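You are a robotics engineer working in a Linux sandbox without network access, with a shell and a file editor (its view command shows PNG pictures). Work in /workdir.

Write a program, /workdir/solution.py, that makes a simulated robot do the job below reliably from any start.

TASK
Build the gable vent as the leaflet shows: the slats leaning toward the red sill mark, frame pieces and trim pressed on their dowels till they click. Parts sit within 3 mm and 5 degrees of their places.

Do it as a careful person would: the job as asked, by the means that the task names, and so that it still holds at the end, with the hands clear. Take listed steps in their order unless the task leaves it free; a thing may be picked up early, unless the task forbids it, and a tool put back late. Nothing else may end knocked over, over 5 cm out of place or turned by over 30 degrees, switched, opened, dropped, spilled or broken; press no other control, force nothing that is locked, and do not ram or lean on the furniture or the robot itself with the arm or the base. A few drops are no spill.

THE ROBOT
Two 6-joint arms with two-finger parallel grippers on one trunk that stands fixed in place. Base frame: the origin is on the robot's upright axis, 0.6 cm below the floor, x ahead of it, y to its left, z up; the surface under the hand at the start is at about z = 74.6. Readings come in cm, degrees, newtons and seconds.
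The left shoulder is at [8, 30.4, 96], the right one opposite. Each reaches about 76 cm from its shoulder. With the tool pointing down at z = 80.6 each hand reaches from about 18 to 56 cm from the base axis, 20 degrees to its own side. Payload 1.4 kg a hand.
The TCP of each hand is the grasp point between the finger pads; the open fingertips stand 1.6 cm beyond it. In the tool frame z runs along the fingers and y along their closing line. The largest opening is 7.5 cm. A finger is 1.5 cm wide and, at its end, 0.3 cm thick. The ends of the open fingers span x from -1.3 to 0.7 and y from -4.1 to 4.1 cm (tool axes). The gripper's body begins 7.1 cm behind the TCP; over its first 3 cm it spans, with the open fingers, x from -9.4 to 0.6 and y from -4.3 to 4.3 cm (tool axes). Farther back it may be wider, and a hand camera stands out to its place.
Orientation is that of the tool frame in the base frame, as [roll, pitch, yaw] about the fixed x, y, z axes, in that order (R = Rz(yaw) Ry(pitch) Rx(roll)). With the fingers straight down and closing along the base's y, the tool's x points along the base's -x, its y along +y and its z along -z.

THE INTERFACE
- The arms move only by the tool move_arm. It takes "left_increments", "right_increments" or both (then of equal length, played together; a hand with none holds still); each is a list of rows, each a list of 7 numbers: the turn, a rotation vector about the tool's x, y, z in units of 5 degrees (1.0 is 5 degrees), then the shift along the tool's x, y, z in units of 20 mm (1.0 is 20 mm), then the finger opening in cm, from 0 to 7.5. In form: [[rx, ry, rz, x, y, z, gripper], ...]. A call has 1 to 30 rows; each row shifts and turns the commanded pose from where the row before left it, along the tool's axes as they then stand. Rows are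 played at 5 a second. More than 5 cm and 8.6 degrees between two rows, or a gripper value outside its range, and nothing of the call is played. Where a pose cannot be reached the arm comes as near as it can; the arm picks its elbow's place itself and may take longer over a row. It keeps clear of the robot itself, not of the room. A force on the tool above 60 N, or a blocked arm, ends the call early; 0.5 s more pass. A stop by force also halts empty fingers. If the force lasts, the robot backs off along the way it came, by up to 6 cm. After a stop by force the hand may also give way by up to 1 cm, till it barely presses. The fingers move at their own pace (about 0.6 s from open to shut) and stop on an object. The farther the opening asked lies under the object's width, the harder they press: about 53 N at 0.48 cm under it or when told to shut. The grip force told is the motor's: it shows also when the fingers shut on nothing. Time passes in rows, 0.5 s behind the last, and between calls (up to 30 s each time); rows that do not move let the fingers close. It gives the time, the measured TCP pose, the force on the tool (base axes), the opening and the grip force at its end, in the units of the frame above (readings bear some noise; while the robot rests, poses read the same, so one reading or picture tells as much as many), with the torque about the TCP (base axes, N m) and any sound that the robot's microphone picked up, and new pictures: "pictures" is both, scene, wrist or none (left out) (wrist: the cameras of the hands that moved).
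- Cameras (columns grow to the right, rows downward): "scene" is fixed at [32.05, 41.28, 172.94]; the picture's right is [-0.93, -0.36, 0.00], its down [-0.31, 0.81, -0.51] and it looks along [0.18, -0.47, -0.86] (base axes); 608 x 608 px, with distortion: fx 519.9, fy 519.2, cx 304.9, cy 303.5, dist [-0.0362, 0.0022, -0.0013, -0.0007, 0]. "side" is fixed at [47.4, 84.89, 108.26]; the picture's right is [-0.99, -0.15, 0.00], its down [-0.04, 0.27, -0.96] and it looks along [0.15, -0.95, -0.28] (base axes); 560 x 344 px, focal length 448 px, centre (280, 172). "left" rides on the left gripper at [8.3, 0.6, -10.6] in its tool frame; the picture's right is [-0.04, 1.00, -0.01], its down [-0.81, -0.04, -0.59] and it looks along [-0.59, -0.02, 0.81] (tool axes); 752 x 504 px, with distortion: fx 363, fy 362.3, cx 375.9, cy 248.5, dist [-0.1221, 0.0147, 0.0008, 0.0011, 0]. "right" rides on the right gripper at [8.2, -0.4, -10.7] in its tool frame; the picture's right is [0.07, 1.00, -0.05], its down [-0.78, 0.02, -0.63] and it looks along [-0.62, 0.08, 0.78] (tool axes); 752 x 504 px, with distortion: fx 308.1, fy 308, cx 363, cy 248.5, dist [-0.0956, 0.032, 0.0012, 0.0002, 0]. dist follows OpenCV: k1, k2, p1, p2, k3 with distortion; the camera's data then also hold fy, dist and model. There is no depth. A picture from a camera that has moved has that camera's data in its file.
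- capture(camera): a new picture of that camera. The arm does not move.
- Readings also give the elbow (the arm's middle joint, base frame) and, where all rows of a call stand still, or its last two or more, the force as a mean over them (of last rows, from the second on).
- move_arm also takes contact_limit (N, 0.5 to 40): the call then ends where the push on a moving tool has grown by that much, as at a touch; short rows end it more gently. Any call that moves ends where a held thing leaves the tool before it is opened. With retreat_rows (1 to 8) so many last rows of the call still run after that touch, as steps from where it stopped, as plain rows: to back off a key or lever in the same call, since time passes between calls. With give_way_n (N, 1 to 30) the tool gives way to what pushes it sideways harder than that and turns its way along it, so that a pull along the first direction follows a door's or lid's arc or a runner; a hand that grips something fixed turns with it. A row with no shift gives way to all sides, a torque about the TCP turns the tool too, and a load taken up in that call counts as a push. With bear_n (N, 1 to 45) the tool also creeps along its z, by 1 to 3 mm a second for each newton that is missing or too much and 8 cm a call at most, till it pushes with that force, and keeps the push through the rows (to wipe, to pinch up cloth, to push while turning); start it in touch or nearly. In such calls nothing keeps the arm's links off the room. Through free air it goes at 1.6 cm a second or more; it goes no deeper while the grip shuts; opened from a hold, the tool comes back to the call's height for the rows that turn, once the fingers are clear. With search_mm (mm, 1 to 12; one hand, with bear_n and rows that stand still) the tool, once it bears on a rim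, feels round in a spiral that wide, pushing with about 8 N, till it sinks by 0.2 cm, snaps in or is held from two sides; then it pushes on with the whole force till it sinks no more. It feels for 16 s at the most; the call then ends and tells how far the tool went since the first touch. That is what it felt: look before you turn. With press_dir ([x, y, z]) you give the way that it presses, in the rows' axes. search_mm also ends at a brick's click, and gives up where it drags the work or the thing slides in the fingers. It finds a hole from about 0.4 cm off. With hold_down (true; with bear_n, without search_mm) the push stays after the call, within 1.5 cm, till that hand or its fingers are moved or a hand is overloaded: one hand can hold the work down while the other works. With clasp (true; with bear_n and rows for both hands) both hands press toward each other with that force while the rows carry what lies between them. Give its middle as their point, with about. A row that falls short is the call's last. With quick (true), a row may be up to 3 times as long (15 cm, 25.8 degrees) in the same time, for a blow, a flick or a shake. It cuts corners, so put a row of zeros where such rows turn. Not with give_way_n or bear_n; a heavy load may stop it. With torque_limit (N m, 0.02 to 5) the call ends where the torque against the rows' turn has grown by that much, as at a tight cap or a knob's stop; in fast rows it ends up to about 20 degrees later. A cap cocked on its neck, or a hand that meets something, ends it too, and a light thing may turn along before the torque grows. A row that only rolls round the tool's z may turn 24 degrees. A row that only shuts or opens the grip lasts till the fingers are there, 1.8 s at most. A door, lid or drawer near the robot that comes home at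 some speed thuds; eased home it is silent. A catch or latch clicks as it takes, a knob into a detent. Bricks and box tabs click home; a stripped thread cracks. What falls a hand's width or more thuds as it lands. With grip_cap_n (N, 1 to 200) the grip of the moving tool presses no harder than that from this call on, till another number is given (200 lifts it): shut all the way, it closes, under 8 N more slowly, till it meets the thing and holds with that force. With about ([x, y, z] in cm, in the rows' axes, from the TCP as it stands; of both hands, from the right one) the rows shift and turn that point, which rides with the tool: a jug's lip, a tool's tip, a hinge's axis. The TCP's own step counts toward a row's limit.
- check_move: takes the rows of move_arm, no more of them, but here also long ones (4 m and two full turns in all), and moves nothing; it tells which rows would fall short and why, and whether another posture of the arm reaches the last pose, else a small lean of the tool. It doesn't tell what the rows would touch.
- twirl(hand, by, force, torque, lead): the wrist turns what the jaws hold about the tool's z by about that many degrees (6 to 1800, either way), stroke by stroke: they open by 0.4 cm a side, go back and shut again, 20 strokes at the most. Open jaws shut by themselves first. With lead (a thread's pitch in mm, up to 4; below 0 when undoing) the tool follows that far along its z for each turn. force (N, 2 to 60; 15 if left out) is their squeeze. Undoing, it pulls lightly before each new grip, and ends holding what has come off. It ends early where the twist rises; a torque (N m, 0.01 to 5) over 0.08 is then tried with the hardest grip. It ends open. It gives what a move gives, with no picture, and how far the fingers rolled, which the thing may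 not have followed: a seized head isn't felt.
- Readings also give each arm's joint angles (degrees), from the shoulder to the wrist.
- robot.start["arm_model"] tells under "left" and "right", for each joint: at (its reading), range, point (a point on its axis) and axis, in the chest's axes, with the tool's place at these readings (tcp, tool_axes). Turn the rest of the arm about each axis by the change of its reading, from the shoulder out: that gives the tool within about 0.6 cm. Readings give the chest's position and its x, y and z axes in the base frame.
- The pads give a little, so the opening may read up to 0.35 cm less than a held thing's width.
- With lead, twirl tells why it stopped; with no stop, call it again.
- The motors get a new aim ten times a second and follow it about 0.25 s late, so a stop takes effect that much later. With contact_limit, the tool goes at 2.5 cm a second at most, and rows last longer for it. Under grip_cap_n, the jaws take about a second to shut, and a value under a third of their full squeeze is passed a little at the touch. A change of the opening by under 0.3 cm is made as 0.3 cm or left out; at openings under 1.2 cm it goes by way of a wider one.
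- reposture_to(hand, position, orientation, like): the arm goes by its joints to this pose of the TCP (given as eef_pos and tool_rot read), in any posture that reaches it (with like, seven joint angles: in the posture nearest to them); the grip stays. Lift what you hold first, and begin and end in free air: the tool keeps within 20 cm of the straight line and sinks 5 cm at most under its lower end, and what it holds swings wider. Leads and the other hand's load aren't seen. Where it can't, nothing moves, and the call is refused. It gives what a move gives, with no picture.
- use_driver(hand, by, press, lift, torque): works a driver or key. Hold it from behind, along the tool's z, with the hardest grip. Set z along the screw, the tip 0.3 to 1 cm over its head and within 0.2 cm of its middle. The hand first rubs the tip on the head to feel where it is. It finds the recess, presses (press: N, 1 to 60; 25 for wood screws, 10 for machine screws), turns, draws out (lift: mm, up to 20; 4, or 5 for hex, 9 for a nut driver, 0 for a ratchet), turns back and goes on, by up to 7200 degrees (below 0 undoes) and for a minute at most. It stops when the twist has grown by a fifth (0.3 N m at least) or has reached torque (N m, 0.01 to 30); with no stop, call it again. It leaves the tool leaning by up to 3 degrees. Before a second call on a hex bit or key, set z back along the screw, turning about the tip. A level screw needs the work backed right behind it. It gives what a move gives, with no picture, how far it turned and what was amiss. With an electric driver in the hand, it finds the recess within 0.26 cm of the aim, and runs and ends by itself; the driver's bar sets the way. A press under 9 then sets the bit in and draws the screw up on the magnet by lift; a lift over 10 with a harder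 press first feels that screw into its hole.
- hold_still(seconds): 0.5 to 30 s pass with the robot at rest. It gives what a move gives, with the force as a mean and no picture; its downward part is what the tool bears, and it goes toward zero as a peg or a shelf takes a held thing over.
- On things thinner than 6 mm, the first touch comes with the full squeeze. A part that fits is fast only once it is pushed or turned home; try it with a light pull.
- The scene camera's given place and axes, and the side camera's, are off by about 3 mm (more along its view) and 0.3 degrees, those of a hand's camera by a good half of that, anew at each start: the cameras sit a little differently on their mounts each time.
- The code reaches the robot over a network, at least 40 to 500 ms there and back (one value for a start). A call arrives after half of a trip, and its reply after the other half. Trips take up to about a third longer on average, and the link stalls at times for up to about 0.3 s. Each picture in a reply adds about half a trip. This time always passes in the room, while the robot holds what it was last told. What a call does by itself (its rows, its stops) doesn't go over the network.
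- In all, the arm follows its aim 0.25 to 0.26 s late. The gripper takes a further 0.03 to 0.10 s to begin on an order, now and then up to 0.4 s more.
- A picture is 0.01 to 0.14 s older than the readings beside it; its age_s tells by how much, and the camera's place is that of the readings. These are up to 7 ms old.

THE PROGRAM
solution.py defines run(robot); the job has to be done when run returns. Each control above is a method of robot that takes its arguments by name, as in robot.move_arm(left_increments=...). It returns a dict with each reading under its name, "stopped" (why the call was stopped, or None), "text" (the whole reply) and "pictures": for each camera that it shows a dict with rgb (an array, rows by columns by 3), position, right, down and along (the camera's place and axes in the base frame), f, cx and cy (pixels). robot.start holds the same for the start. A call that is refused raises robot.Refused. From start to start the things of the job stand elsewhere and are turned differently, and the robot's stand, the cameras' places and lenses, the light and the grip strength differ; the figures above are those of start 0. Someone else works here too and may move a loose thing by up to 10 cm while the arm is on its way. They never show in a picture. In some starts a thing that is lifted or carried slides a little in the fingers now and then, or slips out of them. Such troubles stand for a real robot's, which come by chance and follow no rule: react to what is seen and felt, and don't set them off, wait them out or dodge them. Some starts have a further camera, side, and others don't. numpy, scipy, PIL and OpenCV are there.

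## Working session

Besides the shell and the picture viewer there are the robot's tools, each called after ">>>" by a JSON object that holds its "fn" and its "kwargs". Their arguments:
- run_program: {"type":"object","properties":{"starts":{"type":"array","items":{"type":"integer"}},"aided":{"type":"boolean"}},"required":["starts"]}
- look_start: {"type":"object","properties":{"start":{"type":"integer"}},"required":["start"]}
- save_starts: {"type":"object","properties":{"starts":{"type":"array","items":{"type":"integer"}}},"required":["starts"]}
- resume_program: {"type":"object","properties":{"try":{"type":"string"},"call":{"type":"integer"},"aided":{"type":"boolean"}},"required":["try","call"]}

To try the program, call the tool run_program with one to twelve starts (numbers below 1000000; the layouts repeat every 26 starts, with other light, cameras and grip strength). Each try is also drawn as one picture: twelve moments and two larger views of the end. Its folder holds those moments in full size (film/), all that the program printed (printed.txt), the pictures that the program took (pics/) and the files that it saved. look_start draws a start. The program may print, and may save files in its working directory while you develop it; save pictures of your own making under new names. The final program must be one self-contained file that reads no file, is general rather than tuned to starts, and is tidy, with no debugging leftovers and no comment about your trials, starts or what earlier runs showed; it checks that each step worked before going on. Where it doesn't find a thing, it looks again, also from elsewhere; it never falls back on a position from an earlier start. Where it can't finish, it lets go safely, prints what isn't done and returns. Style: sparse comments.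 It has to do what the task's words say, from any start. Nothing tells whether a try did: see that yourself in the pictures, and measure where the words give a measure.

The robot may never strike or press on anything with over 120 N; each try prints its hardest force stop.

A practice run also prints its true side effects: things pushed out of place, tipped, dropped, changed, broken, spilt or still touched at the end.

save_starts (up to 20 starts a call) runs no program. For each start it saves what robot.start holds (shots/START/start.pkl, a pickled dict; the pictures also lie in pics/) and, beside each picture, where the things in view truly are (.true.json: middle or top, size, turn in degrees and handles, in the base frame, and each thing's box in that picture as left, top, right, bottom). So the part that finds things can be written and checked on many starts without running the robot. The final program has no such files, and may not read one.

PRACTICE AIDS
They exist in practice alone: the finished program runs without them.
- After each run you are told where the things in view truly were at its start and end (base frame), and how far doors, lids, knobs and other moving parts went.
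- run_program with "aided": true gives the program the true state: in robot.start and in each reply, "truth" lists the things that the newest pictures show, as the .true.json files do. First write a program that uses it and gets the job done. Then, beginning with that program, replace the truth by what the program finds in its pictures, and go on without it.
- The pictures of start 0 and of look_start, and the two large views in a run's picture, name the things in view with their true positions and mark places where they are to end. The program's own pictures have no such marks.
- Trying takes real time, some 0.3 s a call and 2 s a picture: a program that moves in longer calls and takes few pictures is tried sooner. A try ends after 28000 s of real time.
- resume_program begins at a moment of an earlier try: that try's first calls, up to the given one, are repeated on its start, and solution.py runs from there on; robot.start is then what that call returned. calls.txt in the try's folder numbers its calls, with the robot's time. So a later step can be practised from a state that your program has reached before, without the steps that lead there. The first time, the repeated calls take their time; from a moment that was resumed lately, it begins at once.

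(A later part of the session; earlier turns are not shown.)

>>> {"fn": "run_program", "kwargs": {"starts": [3,4,6,15,16,24,12,21], "aided": true}}

```text
start 3: the program ran to its end; ended at 1693 s after 880 calls; force stops 0; side effects: none; picture: runs/027_start3/film.png
truly, at the start (base frame, cm): screened back frame middle [52.3, -11.6, 75.1], turned -169.0 degrees; cedar slat middle [32.8, -38.2, 77.3], turned 96.0 degrees; cedar slat middle [36.3, -37.8, 77.3], turned 96.0 degrees; cedar slat middle [39.8, -37.4, 77.3], turned 96.0 degrees; cedar slat middle [43.3, -37.1, 77.3], turned 96.0 degrees; cedar slat middle [46.8, -36.7, 77.3], turned 96.0 degrees; left jamb middle [29.5, 11.0, 75.9], turned -96.0 degrees; right jamb middle [48.2, 13.9, 75.9], turned -110.0 degrees; frame rail middle [50.6, -37.2, 77.6], turned 103.0 degrees; frame rail middle [54.8, -37.6, 77.6], turned -75.0 degrees; long trim middle [50.8, 32.5, 75.6], turned 82.0 degrees; long trim middle [46.4, 25.3, 75.6], turned 81.0 degrees; short trim middle [36.3, -53.5, 75.6], turned 113.0 degrees; short trim middle [54.0, -50.3, 75.6], turned -173.0 degrees; slat board middle [45.9, -41.3, 76.3], turned -84.0 degrees; jamb board middle [45.7, 23.3, 76.3], turned -95.0 degrees
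truly, at the end (base frame, cm): screened back frame middle [37.9, -0.6, 75.1], turned -94.0 degrees; cedar slat middle [45.9, -1.1, 77.3], turned -94.0 degrees; cedar slat middle [41.9, -0.8, 77.3], turned -94.0 degrees; cedar slat middle [38.0, -0.6, 77.3], turned -94.0 degrees; cedar slat middle [34.0, -0.4, 77.3], turned -94.0 degrees; cedar slat middle [43.4, -20.5, 76.5], turned 83.0 degrees; left jamb middle [38.5, 7.3, 77.9], turned -94.0 degrees; right jamb middle [37.4, -8.6, 77.9], turned -94.0 degrees; frame rail middle [26.4, 0.1, 77.9], turned -94.0 degrees; frame rail middle [49.5, -1.4, 77.9], turned 86.0 degrees; long trim middle [50.8, 32.5, 75.6], turned 82.0 degrees; long trim middle [46.4, 25.3, 75.6], turned 81.0 degrees; short trim middle [36.2, -53.6, 75.6], turned 114.0 degrees; short trim middle [53.8, -50.2, 75.6], turned -173.0 degrees; slat board middle [45.7, -41.2, 76.3], turned -84.0 degrees

start 4: the program ran to its end; ended at 1844 s after 977 calls; force stops 0; side effects: none; picture: runs/027_start4/film.png
truly, at the start (base frame, cm): screened back frame middle [64.7, -3.3, 76.1], turned 174.0 degrees; cedar slat middle [33.5, -28.1, 78.6], turned 90.0 degrees; cedar slat middle [38.9, -27.7, 78.6], turned 90.0 degrees; cedar slat middle [41.1, -28.0, 78.6], turned 90.0 degrees; cedar slat middle [44.9, -28.0, 78.6], turned 90.0 degrees; cedar slat middle [48.7, -28.0, 78.6], turned 90.0 degrees; left jamb middle [54.1, 25.6, 78.9], turned 95.0 degrees; right jamb middle [54.9, 18.6, 78.9], turned 85.0 degrees; frame rail middle [33.2, -44.8, 76.9], turned 67.0 degrees; frame rail middle [65.2, -25.0, 76.7], turned -21.0 degrees; long trim middle [56.8, 43.5, 76.5], turned 63.0 degrees; long trim middle [57.4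, 32.2, 76.7], turned 92.0 degrees; short trim middle [43.4, -46.2, 76.7], turned 136.0 degrees; short trim middle [62.8, -45.4, 76.7], turned -7.0 degrees; slat board middle [47.3, -32.8, 77.5], turned -90.0 degrees; jamb board middle [56.6, 28.4, 77.5], turned -91.0 degrees
truly, at the end (base frame, cm): screened back frame middle [34.1, 13.8, 76.4], turned 44.0 degrees; cedar slat middle [33.3, -28.3, 78.6], turned 91.0 degrees; cedar slat middle [38.8, -27.9, 78.6], turned 91.0 degrees; cedar slat middle [40.9, -28.2, 78.6], turned 91.0 degrees; cedar slat middle [44.7, -28.2, 78.6], turned 91.0 degrees; cedar slat middle [48.5, -28.2, 78.6], turned 91.0 degrees; left jamb middle [27.7, 7.8, 79.1], turned 44.0 degrees; right jamb middle [40.0, 19.8, 79.9], turned 44.0 degrees; frame rail middle [39.6, 33.3, 78.0], turned -85.0 degrees; frame rail middle [25.2, 22.8, 79.0], turned 44.0 degrees; long trim middle [57.5, 44.3, 76.5], turned 67.0 degrees; long trim middle [58.9, 32.9, 76.7], turned 96.0 degrees; short trim middle [43.5, -46.5, 76.7], turned 137.0 degrees; short trim middle [62.9, -45.4, 76.7], turned -6.0 degrees; slat board middle [47.2, -33.1, 77.5], turned -89.0 degrees

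start 6: the program ran to its end; ended at 1407 s after 802 calls; force stops 0; side effects: none; picture: runs/027_start6/film.png
truly, at the start (base frame, cm): screened back frame middle [53.4, 0.6, 75.9], turned 95.0 degrees; cedar slat middle [35.4, -26.5, 78.3], turned 97.0 degrees; cedar slat middle [39.1, -26.0, 78.3], turned 97.0 degrees; cedar slat middle [42.9, -25.5, 78.3], turned 97.0 degrees; cedar slat middle [46.6, -25.1, 78.3], turned 97.0 degrees; cedar slat middle [50.4, -24.6, 78.3], turned 97.0 degrees; left jamb middle [42.7, 18.1, 78.7], turned -93.0 degrees; right jamb middle [43.2, 23.5, 78.7], turned -85.0 degrees; frame rail middle [54.6, -25.4, 78.7], turned -81.0 degrees; frame rail middle [58.2, -23.2, 78.7], turned 104.0 degrees; long trim middle [42.5, 40.4, 76.5], turned 94.0 degrees; long trim middle [42.3, 32.0, 76.5], turned -87.0 degrees; short trim middle [51.8, -41.5, 76.5], turned -20.0 degrees; short trim middle [66.8, -34.9, 76.4], turned -7.0 degrees; jamb board middle [43.8, 29.7, 77.2], turned -86.0 degrees; slat board middle [49.6, -29.5, 77.2], turned -83.0 degrees
truly, at the end (base frame, cm): screened back frame middle [36.5, -1.5, 75.9], turned 5.0 degrees; cedar slat middle [35.8, 7.1, 78.4], turned -175.0 degrees; cedar slat middle [36.1, 2.8, 78.4], turned -175.0 degrees; cedar slat middle [36.5, -1.5, 78.4], turned -175.0 degrees; cedar slat middle [36.8, -5.7, 78.4], turned -175.0 degrees; cedar slat middle [37.3, -10.0, 78.4], turned 5.0 degrees; left jamb middle [28.0, -2.3, 79.0], turned 5.0 degrees; right jamb middle [45.0, -0.7, 79.0], turned 5.0 degrees; frame rail middle [35.3, 10.9, 79.0], turned 5.0 degrees; frame rail middle [37.7, -13.9, 79.0], turned 5.0 degrees; long trim middle [45.3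, -0.7, 81.7], turned 5.0 degrees; long trim middle [27.7, -2.3, 81.7], turned -175.0 degrees; short trim middle [35.3, 10.9, 81.7], turned 5.0 degrees; short trim middle [37.7, -13.9, 81.7], turned 5.0 degrees; jamb board middle [43.9, 29.8, 77.2], turned -86.0 degrees; slat board middle [48.5, -32.0, 77.2], turned -76.0 degrees

start 15: the program ran to its end; ended at 1176 s after 739 calls; force stops 0; side effects: none; picture: runs/027_start15/film.png
truly, at the start (base frame, cm): screened back frame middle [61.4, -8.8, 75.8], turned 179.0 degrees; cedar slat middle [41.1, -36.1, 78.2], turned 92.0 degrees; cedar slat middle [44.8, -36.0, 78.2], turned 92.0 degrees; cedar slat middle [48.5, -35.9, 78.2], turned 92.0 degrees; cedar slat middle [52.2, -37.7, 78.2], turned 91.0 degrees; cedar slat middle [56.0, -35.7, 78.2], turned 92.0 degrees; left jamb middle [49.4, 12.5, 78.6], turned -89.0 degrees; right jamb middle [50.1, 20.4, 78.6], turned 96.0 degrees; frame rail middle [61.4, -33.9, 78.6], turned 102.0 degrees; frame rail middle [69.0, -33.8, 78.6], turned -105.0 degrees; long trim middle [58.7, 37.5, 76.4], turned -68.0 degrees; long trim middle [47.1, 27.2, 76.4], turned -93.0 degrees; short trim middle [48.1, -49.9, 76.4], turned 179.0 degrees; short trim middle [71.5, -49.1, 76.3], turned 162.0 degrees; jamb board middle [51.5, 24.8, 77.2], turned -90.0 degrees
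truly, at the end (base frame, cm): screened back frame middle [45.6, -8.4, 75.8], turned 2.0 degrees; cedar slat middle [45.2, 0.1, 78.3], turned -178.0 degrees; cedar slat middle [45.5, -4.2, 78.3], turned -178.0 degrees; cedar slat middle [45.7, -8.4, 78.3], turned -178.0 degrees; cedar slat middle [45.8, -12.6, 78.2], turned -178.0 degrees; cedar slat middle [45.9, -16.8, 78.2], turned 2.0 degrees; left jamb middle [37.2, -8.7, 78.9], turned 2.0 degrees; right jamb middle [54.1, -8.1, 78.9], turned 2.0 degrees; frame rail middle [45.2, 3.9, 78.9], turned -178.0 degrees; frame rail middle [46.1, -20.6, 78.9], turned 2.0 degrees; long trim middle [36.9, -8.7, 81.6], turned -178.0 degrees; long trim middle [54.4, -8.1, 81.6], turned -178.0 degrees; short trim middle [45.2, 3.9, 81.6], turned -178.0 degrees; short trim middle [46.1, -20.6, 81.6], turned -178.0 degrees; slat board middle [54.1, -40.5, 77.2], turned -88.0 degrees

start 16: the program ran to its end; ended at 1917 s after 884 calls; force stops 0; side effects: none; picture: runs/027_start16/film.png
truly, at the start (base frame, cm): screened back frame middle [51.4, -11.8, 74.4], turned -110.0 degrees; cedar slat middle [28.1, -33.5, 76.8], turned 78.0 degrees; cedar slat middle [31.7, -34.3, 76.8], turned 78.0 degrees; cedar slat middle [34.7, -37.6, 76.8], turned 80.0 degrees; cedar slat middle [39.0, -35.9, 76.8], turned 78.0 degrees; cedar slat middle [42.7, -36.7, 76.8], turned 78.0 degrees; left jamb middle [43.8, 17.1, 77.2], turned 89.0 degrees; right jamb middle [46.4, 11.2, 77.2], turned -91.0 degrees; frame rail middle [47.1, -39.6, 77.2], turned 66.0 degrees; frame rail middle [66.2, -38.2, 74.3], turned -87.0 degrees; long trim middle [46.3, 32.5, 75.0], turned 80.0 degrees; long trim middle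 [45.2, 24.2, 75.0], turned -99.0 degrees; short trim middle [31.0, -49.6, 75.0], turned 1.0 degrees; short trim middle [54.2, -54.5, 74.9], turned -38.0 degrees; jamb board middle [44.9, 22.0, 75.8], turned -100.0 degrees; slat board middle [40.3, -41.0, 75.8], turned -102.0 degrees
truly, at the end (base frame, cm): screened back frame middle [37.1, -10.2, 74.4], turned -89.0 degrees; cedar slat middle [54.6, -20.0, 76.0], turned 84.0 degrees; cedar slat middle [32.9, -10.4, 76.9], turned -89.0 degrees; cedar slat middle [37.1, -10.2, 76.9], turned -89.0 degrees; cedar slat middle [41.4, -10.1, 76.9], turned -89.0 degrees; cedar slat middle [45.6, -10.0, 76.9], turned -89.0 degrees; left jamb middle [36.9, -1.8, 77.5], turned -89.0 degrees; right jamb middle [37.4, -18.6, 77.5], turned -88.0 degrees; frame rail middle [49.4, -9.9, 77.5], turned -89.0 degrees; frame rail middle [24.9, -10.5, 77.5], turned -89.0 degrees; long trim middle [46.3, 32.5, 75.0], turned 80.0 degrees; long trim middle [45.2, 24.2, 75.0], turned -99.0 degrees; short trim middle [31.0, -49.6, 75.0], turned 1.0 degrees; short trim middle [54.2, -54.5, 74.9], turned -38.0 degrees; slat board middle [40.3, -41.0, 75.8], turned -102.0 degrees

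start 24: the program ran to its end; ended at 371 s after 206 calls; force stops 0; side effects: none; picture: runs/027_start24/film.png
truly, at the start (base frame, cm): screened back frame middle [64.6, -13.5, 75.4], turned -112.0 degrees; cedar slat middle [35.4, -35.4, 77.7], turned 86.0 degrees; cedar slat middle [38.8, -37.2, 77.7], turned 85.0 degrees; cedar slat middle [42.5, -36.0, 77.7], turned 86.0 degrees; cedar slat middle [46.0, -36.3, 77.7], turned 86.0 degrees; cedar slat middle [49.6, -36.5, 77.7], turned 86.0 degrees; left jamb middle [55.2, 17.4, 78.0], turned 66.0 degrees; right jamb middle [54.3, 11.2, 78.0], turned 55.0 degrees; frame rail middle [54.7, -31.0, 76.1], turned -99.0 degrees; frame rail middle [59.5, -36.8, 78.0], turned 78.0 degrees; long trim middle [72.7, 22.8, 75.9], turned 56.0 degrees; long trim middle [59.1, 23.9, 75.9], turned -126.0 degrees; short trim middle [33.4, -52.7, 75.9], turned -104.0 degrees; short trim middle [58.4, -53.6, 75.9], turned -55.0 degrees; slat board middle [47.9, -40.9, 76.6], turned -94.0 degrees; jamb board middle [58.3, 20.2, 76.6], turned -119.0 degrees
truly, at the end (base frame, cm): screened back frame middle [44.7, -7.3, 75.4], turned -23.0 degrees; cedar slat middle [35.4, -35.4, 77.7], turned 86.0 degrees; cedar slat middle [38.8, -37.2, 77.7], turned 85.0 degrees; cedar slat middle [42.5, -36.0, 77.7], turned 86.0 degrees; cedar slat middle [46.0, -36.3, 77.7], turned 86.0 degrees; cedar slat middle [49.6, -36.5, 77.7], turned 86.0 degrees; left jamb middle [37.3, -4.2, 78.3], turned -23.0 degrees; right jamb middle [52.1, -10.4, 78.3], turned -23.0 degrees; frame rail middle [54.7, -31.0, 76.1], turned -99.0 degrees; frame rail middle [63.1, -18.1, 75.2], turned 89.0 degrees; long trim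 middle [72.8, 23.0, 75.9], turned 56.0 degrees; long trim middle [59.2, 24.1, 75.9], turned -126.0 degrees; short trim middle [33.4, -52.7, 75.9], turned -104.0 degrees; short trim middle [58.4, -53.6, 75.9], turned -55.0 degrees; slat board middle [47.9, -40.9, 76.6], turned -94.0 degrees; gable vent leaflet middle [94.5, -8.6, 87.6], turned -99.0 degrees

start 12: the program ran to its end; ended at 2012 s after 1389 calls; force stops 0; side effects: none; picture: runs/027_start12/film.png
truly, at the start (base frame, cm): screened back frame middle [57.0, 0.3, 74.5], turned -81.0 degrees; cedar slat middle [29.7, -25.8, 76.9], turned 90.0 degrees; cedar slat middle [33.3, -25.8, 76.9], turned 90.0 degrees; cedar slat middle [37.0, -25.8, 76.9], turned 90.0 degrees; cedar slat middle [40.7, -25.9, 76.9], turned 90.0 degrees; cedar slat middle [44.3, -25.9, 76.9], turned 90.0 degrees; left jamb middle [51.2, 25.2, 77.2], turned 87.0 degrees; right jamb middle [44.5, 19.6, 77.2], turned 93.0 degrees; frame rail middle [60.4, -23.2, 75.1], turned 14.0 degrees; frame rail middle [56.6, -16.3, 74.9], turned -179.0 degrees; long trim middle [46.9, 40.4, 75.0], turned 93.0 degrees; long trim middle [46.5, 31.6, 75.0], turned -85.0 degrees; short trim middle [34.7, -42.8, 75.0], turned -154.0 degrees; short trim middle [47.5, -41.1, 75.0], turned 42.0 degrees; slat board middle [42.9, -30.5, 75.8], turned -91.0 degrees; jamb board middle [51.9, 28.8, 75.8], turned -93.0 degrees
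truly, at the end (base frame, cm): screened back frame middle [39.4, 1.4, 74.5], turned -83.0 degrees; cedar slat middle [47.7, 2.4, 76.9], turned 97.0 degrees; cedar slat middle [43.6, 1.9, 76.9], turned 97.0 degrees; cedar slat middle [39.4, 1.5, 76.9], turned 97.0 degrees; cedar slat middle [35.3, 1.0, 76.9], turned 97.0 degrees; cedar slat middle [31.2, 0.3, 76.9], turned -83.0 degrees; left jamb middle [38.4, 9.6, 77.5], turned -83.0 degrees; right jamb middle [40.4, -6.8, 77.5], turned -83.0 degrees; frame rail middle [27.4, -0.1, 77.5], turned -83.0 degrees; frame rail middle [51.4, 2.9, 77.5], turned -83.0 degrees; long trim middle [40.5, -7.1, 80.2], turned 97.0 degrees; long trim middle [38.3, 9.9, 80.2], turned -83.0 degrees; short trim middle [51.4, 2.9, 80.2], turned 97.0 degrees; short trim middle [27.4, -0.1, 80.2], turned 97.0 degrees; slat board middle [42.9, -30.5, 75.8], turned -90.0 degrees

start 21: the program ran to its end; ended at 1259 s after 810 calls; force stops 0; side effects: none; picture: runs/027_start21/film.png
truly, at the start (base frame, cm): screened back frame middle [56.5, 0.4, 75.4], turned -90.0 degrees; cedar slat middle [35.2, -25.3, 77.8], turned 92.0 degrees; cedar slat middle [38.9, -25.2, 77.8], turned 92.0 degrees; cedar slat middle [42.5, -25.1, 77.8], turned 92.0 degrees; cedar slat middle [46.2, -25.0, 77.8], turned 92.0 degrees; cedar slat middle [49.8, -24.9, 77.8], turned 92.0 degrees; left jamb middle [48.6, 27.5, 78.1], turned 115.0 degrees; right jamb middle [48.9, 19.4, 78.0], turned 113.0 degrees; frame rail middle [55.4, -25.1, 78.1], turned 97.0 degrees; frame rail middle [65.5, -19.8, 76.0], turned -7.0 degrees; long trim middle [45.1, 43.2, 75.9], turned 97.0 degrees; long trim middle [45.9, 35.3, 75.9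], turned 102.0 degrees; short trim middle [38.1, -40.5, 75.9], turned 22.0 degrees; short trim middle [62.6, -41.4, 75.9], turned -164.0 degrees; jamb board middle [46.8, 32.9, 76.7], turned -83.0 degrees; slat board middle [48.6, -29.5, 76.7], turned -88.0 degrees
truly, at the end (base frame, cm): screened back frame middle [43.2, 1.3, 75.4], turned -69.0 degrees; cedar slat middle [51.0, 4.3, 77.8], turned 111.0 degrees; cedar slat middle [47.1, 2.9, 77.8], turned 111.0 degrees; cedar slat middle [43.2, 1.4, 77.8], turned 111.0 degrees; cedar slat middle [39.4, -0.1, 77.8], turned -69.0 degrees; cedar slat middle [35.5, -1.6, 77.8], turned -69.0 degrees; left jamb middle [40.2, 9.0, 78.4], turned -69.0 degrees; right jamb middle [46.2, -6.4, 78.4], turned -69.0 degrees; frame rail middle [32.0, -3.0, 78.4], turned 111.0 degrees; frame rail middle [54.5, 5.7, 78.4], turned 112.0 degrees; long trim middle [40.1, 9.3, 81.1], turned 111.0 degrees; long trim middle [46.3, -6.7, 81.1], turned -69.0 degrees; short trim middle [54.5, 5.7, 81.1], turned 112.0 degrees; short trim middle [32.0, -3.0, 81.1], turned -69.0 degrees; jamb board middle [46.8, 32.9, 76.7], turned -83.0 degrees
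```

```bash
cd /workdir && ./lb
```

```text
== /workdir/runs/027_start12
 40:su<r4(39,-0,-81)<l17<r8..p! 124:rija<l3.!. 169:hera<l14<r6..........
  306 MISHAP the head rail doesn't go in |
  317 found board@[ 43 -30 74] 0.41 [-0. 0. 1.] |(39,1,-80)
  320 MISHAP no way to hand the rail over |
  343 found rail@[ 49 -51 77] 0.80 [-0.01 -0. -1. ] |(39,1,-80)<r12<l8...p! 429:sira<r13<l5..........
  624 MISHAP the sill rail doesn't go in |(40,1,-83)..........
  797 MISHAP the sill rail doesn't go in |
  819 found rail@[47 52 77] 0.82 [ 0. -0. -1.] |(39,2,-83)<l12<r8....p! 904:sl5<r2.. 946:sl4<r2.. 989:sl3<r2.. 1030:sl2<r3.. 1077:sl1<r12
  1092 MISHAP no way to hand the slat over |(39,2,-83).. 1129:letr<l4..p! 1181:ritr<l5..p! 1239:hetr<r5.....p! 1338:sitr<r4..p!
  1389 PRINT The vent is built. |
  1389 END 2570s 297cpu MB 308 |
== /workdir/runs/027_start15
 41:su<r23<r5
  63 !! right hand out of reach, approached as far as the arm can : row 1 (row 1: the arm can't take that pose from this posture; short by 0.0 cm and 3.0 degrees) |
  63 MISHAP the right arm was stopped: row 1 (row 1: the arm can't take that pose from this posture; short by 0.0 cm and 3.0 degrees) |(46,-9,2)<r8.!. 127:rija<l12..p! 182:hera<r5
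  183 !! right hand out of reach, approached as far as the arm can : row 2 (row 2: the arm can't take that pose from this posture; short by 0.7 cm and 3.0 degrees) |
  183 MISHAP the right arm was stopped: row 2 (row 2: the arm can't take that pose from this posture; short by 0.7 cm and 3.0 degrees) |(46,-9,3)<r5...p! 260:sira<r7....p! 338:sl5<r2.. 376:sl4<r2.. 414:sl3<r3
  419 MISHAP things have moved near the slat |(46,-9,3)<r3.. 476:sl2<r3.. 517:sl1<r6
  522 MISHAP things have moved near the slat |(46,-9,3)<r6.. 582:letr<l5.!. 619:ritr<l15.!. 662:hetr<r5.!. 699:sitr<r16.!.
  739 PRINT The vent is built. |
  739 END 1286s 150cpu MB 305 |
== /workdir/runs/027_start16
 40:su<r4(37,-10,-88)<r8...!. 121:rija<r6..p! 172:hera<r2...p! 230:sira<r16
  240 MISHAP out of the right arm's reach |(37,-10,-88)<r31
  279 MISHAP out of the right arm's reach |(37,-10,-88)<r27
  321 MISHAP the fingers didn't get round the rail |
  339 found rail@[ 66 -38 75] 0.71 [-1. 0. -0.] |(37,-10,-88)<r18<l7....p! 433:sl5<r2.. 480:sl4<r2.. 524:sl3<r2.. 569:sl2<r3.. 611:sl1<r28
  627 MISHAP no way to hand the slat over |(37,-10,-89)
  641 MISHAP no way to hand the slat over |
  664 found slat@[ 55 -21 76] 0.78 [0. 0. 1.] |(37,-10,-89)<r28
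  678 MISHAP no way to hand the slat over |(37,-10,-89)
  692 MISHAP no way to hand the slat over |
  713 found slat@[ 55 -20 76] 0.77 [0. 0.01 1. ] |(37,-10,-89)<r28
  724 MISHAP no way to hand the slat over |(37,-10,-89)
  738 MISHAP no way to hand the slat over |
  759 found slat@[ 55 -20 76] 0.82 [ 0. -0. 1.] |(37,-10,-89)<r28
  771 MISHAP no way to hand the slat over |(37,-10,-89)
  784 MISHAP no way to hand the slat over |
  806 found slat@[ 56 -20 76] 0.80 [-0. -0.01 1. ] |(37,-10,-89)<r28
  817 MISHAP no way to hand the slat over |(37,-10,-89)
  830 MISHAP no way to hand the slat over |
  853 found slat@[ 55 -21 76] 0.77 [-0. -0.01 1. ] |(37,-10,-89)<r28
  866 MISHAP no way to hand the slat over |(37,-10,-89)
  879 MISHAP no way to hand the slat over |
  879 PRINT Stopping: no way to hand the slat over |
  884 PRINT Not done: slat 1, left trim, right trim, head trim, sill trim |
  884 END 1900s 276cpu MB 305 |
== /workdir/runs/027_start21
 40:su<l5(43,1,-69)<l5...p! 113:rija<l6..p! 172:hera<r16<l9...p! 251:sira<r2...p! 310:sl5<r2.. 348:sl4<r2.. 391:sl3<r2.. 435:sl2<r3.. 479:sl1<r6.. 525:letr<l4..p! 574:ritr<l5...p! 642:hetr<r23<l13...p! 725:sitr<r7
  739 MISHAP the fingers didn't get round the short trim |(43,1,-69)<r13..p!
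  810 PRINT The vent is built. |
  810 END 1478s 152cpu MB 289 |
== /workdir/runs/027_start24

  40 sz+0.003 off[ 0.28 -0.11 -0.03] edge[ 0.99 -0.12 32.4 ] fr72 bo49 bo51 le67 ri69 ra74 ra81 sl81 sl80 sl79 sl77 sl79 lo81 lo80 sh77 [short trim NONE] | 40:su<r7(45,-7,-23)<l3...p! 115:rija<r10..p! 174:hera<r5
  190 !! right hand out of reach, approached as far as the arm can : row 4 (row 4: joint 3 at its end (1 is at the shoulder); short by 1.9 cm and 7.0 degrees) |
  190 MISHAP the right arm was stopped: row 4 (row 4: joint 3 at its end (1 is at the shoulder); short by 1.9 cm and 7.0 degrees) |
  191 !! right hand out of reach, approached as far as the arm can : row 3 (row 3: joint 3 at its end (1 is at the shoulder); short by 1.0 cm and 3.0 degrees) |
  191 MISHAP the right arm was stopped: row 3 (row 3: joint 3 at its end (1 is at the shoulder); short by 1.0 cm and 3.0 degrees) |
  192 !! right hand out of reach, approached as far as the arm can : row 4 (row 4: joint 3, 4 at its end (1 is at the shoulder); short by 1.7 cm and 7.0 degrees) |
  192 MISHAP the right arm was stopped: row 4 (row 4: joint 3, 4 at its end (1 is at the shoulder); short by 1.7 cm and 7.0 degrees) |
  193 !! right hand out of reach, approached as far as the arm can : row 2 (row 2: joint 3, 4 at its end (1 is at the shoulder); short by 0.6 cm and 3.0 degrees) |
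  193 MISHAP the right arm was stopped: row 2 (row 2: joint 3, 4 at its end (1 is at the shoulder); short by 0.6 cm and 3.0 degrees) |
  194 !! right hand out of reach, approached as far as the arm can : row 3 (row 3: joint 3, 4 at its end (1 is at the shoulder); short by 1.8 cm and 7.0 degrees) |
  194 MISHAP the right arm was stopped: row 3 (row 3: joint 3, 4 at its end (1 is at the shoulder); short by 1.8 cm and 7.0 degrees) |
  195 !! right hand out of reach, approached as far as the arm can : row 1 (row 1: joint 3, 4 at its end (1 is at the shoulder); short by 0.8 cm and 4.0 degrees) |
  195 MISHAP the right arm was stopped: row 1 (row 1: joint 3, 4 at its end (1 is at the shoulder); short by 0.8 cm and 4.0 degrees) |
  196 !! right hand out of reach, approached as far as the arm can : row 1 (row 1: joint 3, 4 at its end (1 is at the shoulder); short by 0.8 cm and 3.0 degrees) |
  196 MISHAP the right arm was stopped: row 1 (row 1: joint 3, 4 at its end (1 is at the shoulder); short by 0.8 cm and 3.0 degrees) |
  197 !! right hand out of reach, approached as far as the arm can : row 3 (row 3: joint 4 at its end (1 is at the shoulder); short by 0.6 cm and 4.0 degrees) |
  197 MISHAP the right arm was stopped: row 3 (row 3: joint 4 at its end (1 is at the shoulder); short by 0.6 cm and 4.0 degrees) |
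  202 !! stopped : stopped in row 11 (right hand): the arm was blocked; the commanded pose is now the measured one |
  202 !! stops so far : 1 |
  202 !! stopped in row 11 (right hand) : the arm was blocked; the commanded pose is now the measured one |
  202 MISHAP the right arm was stopped: stopped in row 11 (right hand): the arm was blocked; the commanded pose is now the measured one |
  203 !! right hand out of reach, approached as far as the arm can : row 1 (row 1: joint 3, 4 at its end (1 is at the shoulder); short by 2.5 cm and 4.0 degrees) |
  203 !! stops so far : 1 |
  203 MISHAP the right arm was stopped: row 1 (row 1: joint 3, 4 at its end (1 is at the shoulder); short by 2.5 cm and 4.0 degrees) |
  204 !! right hand out of reach, approached as far as the arm can : row 1 (row 1: joint 3, 4 at its end (1 is at the shoulder); short by 2.5 cm and 4.0 degrees) |
  204 !! stops so far : 1 |
  204 MISHAP the right arm was stopped: row 1 (row 1: joint 3, 4 at its end (1 is at the shoulder); short by 2.5 cm and 4.0 degrees) |
  205 !! right hand out of reach, approached as far as the arm can : row 1 (row 1: joint 3, 4 at its end (1 is at the shoulder); short by 2.7 cm and 5.0 degrees) |
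  205 !! stops so far : 1 |
  205 MISHAP the right arm was stopped: row 1 (row 1: joint 3, 4 at its end (1 is at the shoulder); short by 2.7 cm and 5.0 degrees) |
  205 PRINT Stopping: the right arm was stopped: row 1 (row 1: joint 3, 4 at its end (1 is at the shoulder); short by 2.7 cm and 5.0 degrees) |
  206 !! right hand out of reach, approached as far as the arm can : row 1 (row 1: joint 3, 4 at its end (1 is at the shoulder); short by 2.5 cm and 4.0 degrees) |
  206 !! stops so far : 1 |
  206 PRINT Not done: head rail, sill rail, slat 5, slat 4, slat 3, slat 2, slat 1, left trim, right trim, head trim, sill trim |
  206 END 504s 84cpu MB 298 |
== /workdir/runs/027_start3

  40 sz+0.001 off[ 0.06 -0.04 -0.19] edge[ 1. -0.01 24.3 ] fr77 bo64 bo46 le82(0.6,123/90) ri83 ra84 ra85 sl83 sl81 sl80 sl82 sl81 lo86 lo86 [short trim NONE] [short trim N | 40:su<r5(42,-14,-88)<l11<r7..p! 126:rija<l14<r6.!. 181:hera<r3...p! 238:sira<r2...p! 294:sl5<r2.. 331:sl4<r2.. 371:sl3<r2.. 413:sl2<r3.. 454:sl1<r6..........
  535 MISHAP the slat 1 doesn't go in |
  546 found short trim@[ 36 -54 75] 0.79 [-0.01 -0. 1. ] |
  546 found short trim@[ 54 -50 75] 0.75 [0. 0. 1.] |(55,-13,-95)..........
  622 MISHAP the slat 1 doesn't go in |
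  645 found slat@[ 42 -20 76] 0.77 [-0. 0. 1.] |<r1(38,-1,-94)<r28
  674 MISHAP no way to hand the slat over |(38,-1,-94)
  687 MISHAP no way to hand the slat over |
  709 found slat@[ 43 -20 76] 0.81 [0. 0. 1.] |(38,-1,-94)<r28
  720 MISHAP no way to hand the slat over |(38,-1,-94)
  733 MISHAP no way to hand the slat over |
  755 found slat@[ 43 -21 76] 0.83 [-0. -0. 1.] |(38,-1,-94)<r28
  768 MISHAP no way to hand the slat over |(38,-1,-94)
  781 MISHAP no way to hand the slat over |
  802 found slat@[ 43 -20 76] 0.82 [ 0. -0.01 1. ] |(38,-1,-94)<r28
  814 MISHAP no way to hand the slat over |(38,-1,-94)
  828 MISHAP no way to hand the slat over |
  850 found slat@[ 43 -21 76] 0.81 [0. 0. 1.] |(38,-1,-94)<r28
  862 MISHAP no way to hand the slat over |(38,-1,-94)
  875 MISHAP no way to hand the slat over |
  875 PRINT Stopping: no way to hand the slat over |
  880 PRINT Not done: slat 1, left trim, right trim, head trim, sill trim |
  880 END 1959s 221cpu MB 295 |
== /workdir/runs/027_start4
 40:su<l19(36,-1,71)<l3
  104 TRACE True [ 0.01 -0.05 0.07 0. -0.79 -0.05] |..p! 144:rija<l3..p! 195:hera<r13<l7..
  261 MISHAP the frame has moved |
  272 TRACE True [-0.01 -0.07 -3.97 9.48 -2.15 0.01] |
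  272 found board@[59 29 75] 0.33 [0. 0. 1.] |(41,8,68).
  292 TRACE True [-2.28 0.17 0.21 0.02 -0.92 0.31] |.
  303 TRACE False [ 0. 0. 0. 0. -0. 0.] |.
  311 TRACE False [0. 0. 0. 0. 0. 0.] |...
  340 TRACE False [ 0. 0. 0. 0. -0. 0.] |..
  363 TRACE False [0. 0. 0. 0. 0. 0.] |..
  379 TRACE False [ 0. 0. 0. 0. -0. 0.] |
  381 MISHAP the head rail doesn't go in |
  403 found rail@[41 30 77] 0.63 [-0. -0.01 1. ] |(41,9,71)<l2.
  434 TRACE False [0. 0. 0. 0. 0. 0.] |.
  442 TRACE False [0. 0. 0. 0. 0. 0.] |
  444 MISHAP the rail isn't where it should be |(41,9,70)
  458 TRACE True [ 6.53 -1.3 0.98 -0.12 0.23 0.74] |..
  495 TRACE False [ 0. 0. 0. 0. -0. -0.] |
  497 MISHAP the rail isn't where it should be |
  520 found rail@[40 32 78] 0.68 [0.01 0.02 1. ] |(40,10,69)<l2.........
  668 TRACE False [0. 0. 0. 0. 0. 0.] |
  670 MISHAP the rail isn't where it should be |
  682 TRACE False [0. 0. 0. 0. 0. 0.] |
  682 TRACE True [ -0.22 -0.12 -24.54 2.55 2.31 0.15] |(39,13,43)
  691 MISHAP the frame has moved |
  713 TRACE False [ 0. 0. 0. 0. 0. -0.] |
  713 TRACE True [-0.04 -0.11 6.12 -4.46 -2.57 0.25] |
  713 found rail@[40 42 78] 0.79 [-0. -0.03 1. ] |(38,8,47)<l2.....
  788 TRACE True [-22.19 1.21 0.5 -0.03 -0.61 0.01] |
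  793 MISHAP the frame has moved |
  804 TRACE False [0. 0. 0. 0. 0. 0.] |
  804 TRACE True [-0.28 -0.05 -2.54 1.8 5.2 0.12] |(34,14,44)
  807 MISHAP no way to hand the rail over |
  828 found rail@[40 33 79] 0.69 [-0.01 0.01 -1. ] |(34,13,45)<r14<l9
  861 TRACE False [ 0. 0. 0. 0. 0. -0.] |
  866 TRACE True [-0.18 0.38 -0.21 -0.02 0.35 0.1 ] |...pp
  916 MISHAP no way to press the rail |(34,14,44)
  937 MISHAP the rail isn't where it should be |(34,13,44)
  957 MISHAP the rail isn't where it should be |(34,14,44)
  977 MISHAP the rail isn't where it should be |
  977 PRINT Stopping: the rail isn't where it should be |
  977 PRINT Not done: head rail, sill rail, slat 5, slat 4, slat 3, slat 2, slat 1, left trim, right trim, head trim, sill trim |
  977 END 2385s 305cpu MB 298 |
== /workdir/runs/027_start6
 40:su<l5
  85 found board@[ 49 -31 75] 0.62 [-0. 0. 1.] |
  85 found slat@[ 49 -26 78] 0.83 [0. 0. 1.] |
  85 found slat@[ 45 -27 78] 0.85 [-0. -0. 1.] |
  85 found slat@[ 38 -29 78] 0.82 [ 0.01 -0. 1. ] |
  85 found slat@[ 42 -28 78] 0.81 [ 0. -0. 1.] |
  85 found slat@[ 34 -30 78] 0.79 [ 0.01 -0. 1. ] |
  85 found rail@[ 57 -24 78] 0.85 [ 0. -0. 1.] |(37,-1,5)<r9..p! 149:rija<r10..p! 205:hera<r7
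  210 MISHAP things have moved near the rail |
  229 found rail@[ 53 -27 78] 0.85 [-0. 0. 1.] |(37,-1,5)<r5...p! 284:sira<r3
  289 MISHAP things have moved near the rail |(37,-1,5)<r2...p! 362:sl5<r2.. 404:sl4<r2.. 445:sl3<r2.. 496:sl2<r3.. 539:sl1<r6.. 583:letr<l4..p! 630:ritr<l4...p! 695:hetr<r5...p! 754:sitr<r13..p!
  802 PRINT The vent is built. |
  802 END 1615s 201cpu MB 317 |
```

```bash
cd /workdir; cat tt.py; awk '$1>=205 && $1<=275' runs/027_start12/log.txt | grep -v CHECK | cut -c1-130; python3 tt.py 027 12 200 275 'frame rail'
```

```text
# tt.py RUN START from to name : truth of the frame and of the named things near it (frame axes)
from dv import *
import sys
run,s,a,b,name=sys.argv[1:6];last=None
for c,n,k,r in rec(f'runs/{run}_start{s}'):
    if n=='capture' and int(a)<=c<=int(b):
        f=[t for t in r['truth'] if 'back frame' in t['name']]
        if not f: continue
        f=f[0];F=inv(shift(f['centre'])@turn('z',f['yaw']))
        o=f"{f['centre']} {f['yaw']} {f['tilt']} "+' '.join(f"{apply(F,t['centre'])}{wrap(t['yaw']-f['yaw']):.0f}/{t['tilt']}" for t in r['truth'] if name in t['name'] and norm(apply(F,t['centre']))<16)
        if o!=last: print(c,o)
        last=o
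209   see l bo63/160 lo84/128 lo80/108 le71/136 fr73/79 RA58/94 
209   see r le76/272 ri83/187 fr73/170 RA65/69 [ 0.36 -0.42 -0.13  0.04 -0.01 -0.  ]
209   offs [-0.16  0.18  7.41] [-0.15  0.18  7.5 ]
211   settle 0.10/0.12 in 1
214   see l bo62/161 lo84/129 lo81/108 le70/136 fr71/79 RA67/95 
214   see r le78/283 ri81/167 fr59/131 bo83/117 RA64/69 [ 0.07  0.45 -0.   -0.02 -0.02  0.01]
218   settle 0.08/0.1 in 4
220   felt [0.08 0.02 2.16] [0.08 0.02 2.13]
224   see l bo63/161 lo84/129 lo82/108 le70/128 fr57/78 RA65/88 
224   see r le78/279 ri81/163 fr78/78 RA65/69 [-0.1   0.73 -0.17 -0.01  0.    0.01]
224   offs [ 0.06 -0.04  2.23] [ 0.03 -0.04  2.21]
230   settle 0.42/0.07 in 6
231   felt [-0.14 -0.14  1.97] [-0.15 -0.14  1.89]
235   see l bo63/161 lo83/126 lo79/108 le63/128 fr55/79 RA56/82 
235   see r le79/279 ri80/166 fr59/68 RA65/69 [ 0.33  0.23 -0.23  0.01  0.02  0.01]
235   offs [0.09 0.06 2.31] [0.18 0.06 2.32]
235   seating 45.6 rel 0.0
238   settle 0.51/0.07 in 3
239   felt [-0.32 -0.02  1.99] [-0.33 -0.02  1.93]
243   see l bo61/163 lo84/129 lo82/108 le69/132 fr62/79 RA64/89 
243   see r le78/287 ri81/169 fr68/81 RA67/69 [ 0.17  0.41  0.15 -0.03 -0.01 -0.02]
243   offs [-0.05 -0.01  2.75] [-0.06 -0.01  2.74]
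243   seating 47.5 rel 0.0
246   settle 0.40/0.07 in 3
247   felt [-0.14 -0.06  1.89] [-0.16 -0.06  1.89]
251   see l bo60/163 lo84/129 lo83/108 le72/132 fr66/80 RA65/89 
251   see r le78/292 ri80/170 fr65/77 RA66/69 [ 0.05 -0.08  0.14 -0.01  0.   -0.02]
251   offs [-0.27 -0.04  3.  ] [-0.27 -0.04  2.99]
251   seating 47.5 rel 0.0
254   settle 0.43/0.07 in 3
255   felt [-0.18 -0.    1.89] [-0.17 -0.    1.84]
259   see l bo62/161 lo84/126 lo82/108 le73/131 fr62/80 RA59/83 
259   see r le80/288 ri81/171 fr70/78 RA68/69 [ 0.28  0.11 -0.03 -0.    0.01  0.01]
263   see l fr42/160 le68/136 RA58/45 
263   see r le79/288 ri81/171 fr69/78 RA72/69 [-1.01 -0.64  0.01  0.03 -0.02 -0.06]
263   offs [-0.    0.    2.68] [0.03 0.   2.52]
263   seating 47.4 rel 0.0
267   settle 0.46/0.07 in 4
268   felt [-0.23 -0.18  1.9 ] [-0.24 -0.18  1.74]
272   see l fr42/161 le62/135 RA60/44 
272   see r le79/284 ri81/169 fr62/81 RA72/69 [ 0.1  -0.24 -0.06  0.01  0.01  0.  ]
272   offs [0.   0.01 2.39] [0.07 0.01 2.26]
272   seating 47.5 rel 0.0
275   settle 0.51/0.07 in 3
203 [39.1, -0.2, 74.5] -81.0 0 
208 [39.1, -0.2, 74.5] -81.0 0 [ 0.12 12.23  9.4 ]-180/179
213 [39.1, -0.2, 74.5] -81.0 0 [-0.34 11.9   7.4 ]-180/177
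223 [39.1, -0.2, 74.5] -81.0 0 [ 0.07 11.94  4.1 ]-180/179
234 [39.2, -0.1, 74.5] -81.0 0 [ 0.15 11.82  4.2 ]-180/179
242 [39.2, -0.1, 74.5] -81.0 0 [-0.02 12.05  4.6 ]-180/179
250 [39.3, 0.0, 74.5] -81.0 0 [ 0.   12.15  4.9 ]-180/178
258 [39.3, 0.0, 74.5] -81.0 0 [-0.03 11.95  4.6 ]-180/178
271 [39.3, 0.1, 74.5] -81.0 0 [-0.02 12.05  4.3 ]-180/179
```

```bash
cd /workdir && wc -l src/*.py && ls
```

```text
   178 src/a_geometry.py
   188 src/b_shapes.py
   246 src/c_vision.py
   235 src/d_arm.py
   182 src/e_world.py
   218 src/f_finding.py
   472 src/g_plan.py
   129 src/h_motion.py
    99 src/i_survey.py
   352 src/j_job.py
  2299 total
__pycache__
ba.pkl
ba.py
bm.py
build.py
bv.py
cam.py
ck.py
col.npy
col.py
dev.py
dv.py
ed.py
em.py
em2.py
em3.py
fm.py
fr.py
hook.py
hv.py
kin.py
lay.py
lb
lg
lib.py
mont.py
ov
pics
reg.pkl
reg.py
resume.txt
rp.py
runs
sg.py
shots
smoke.py
solution.py
src
start0
t1.py
t2.py
t3.py
t4.py
t_a.py
t_b.py
t_data.py
t_f.py
t_fric.py
t_r.py
t_s.py
tr.py
tt.py
v
xr.py
```

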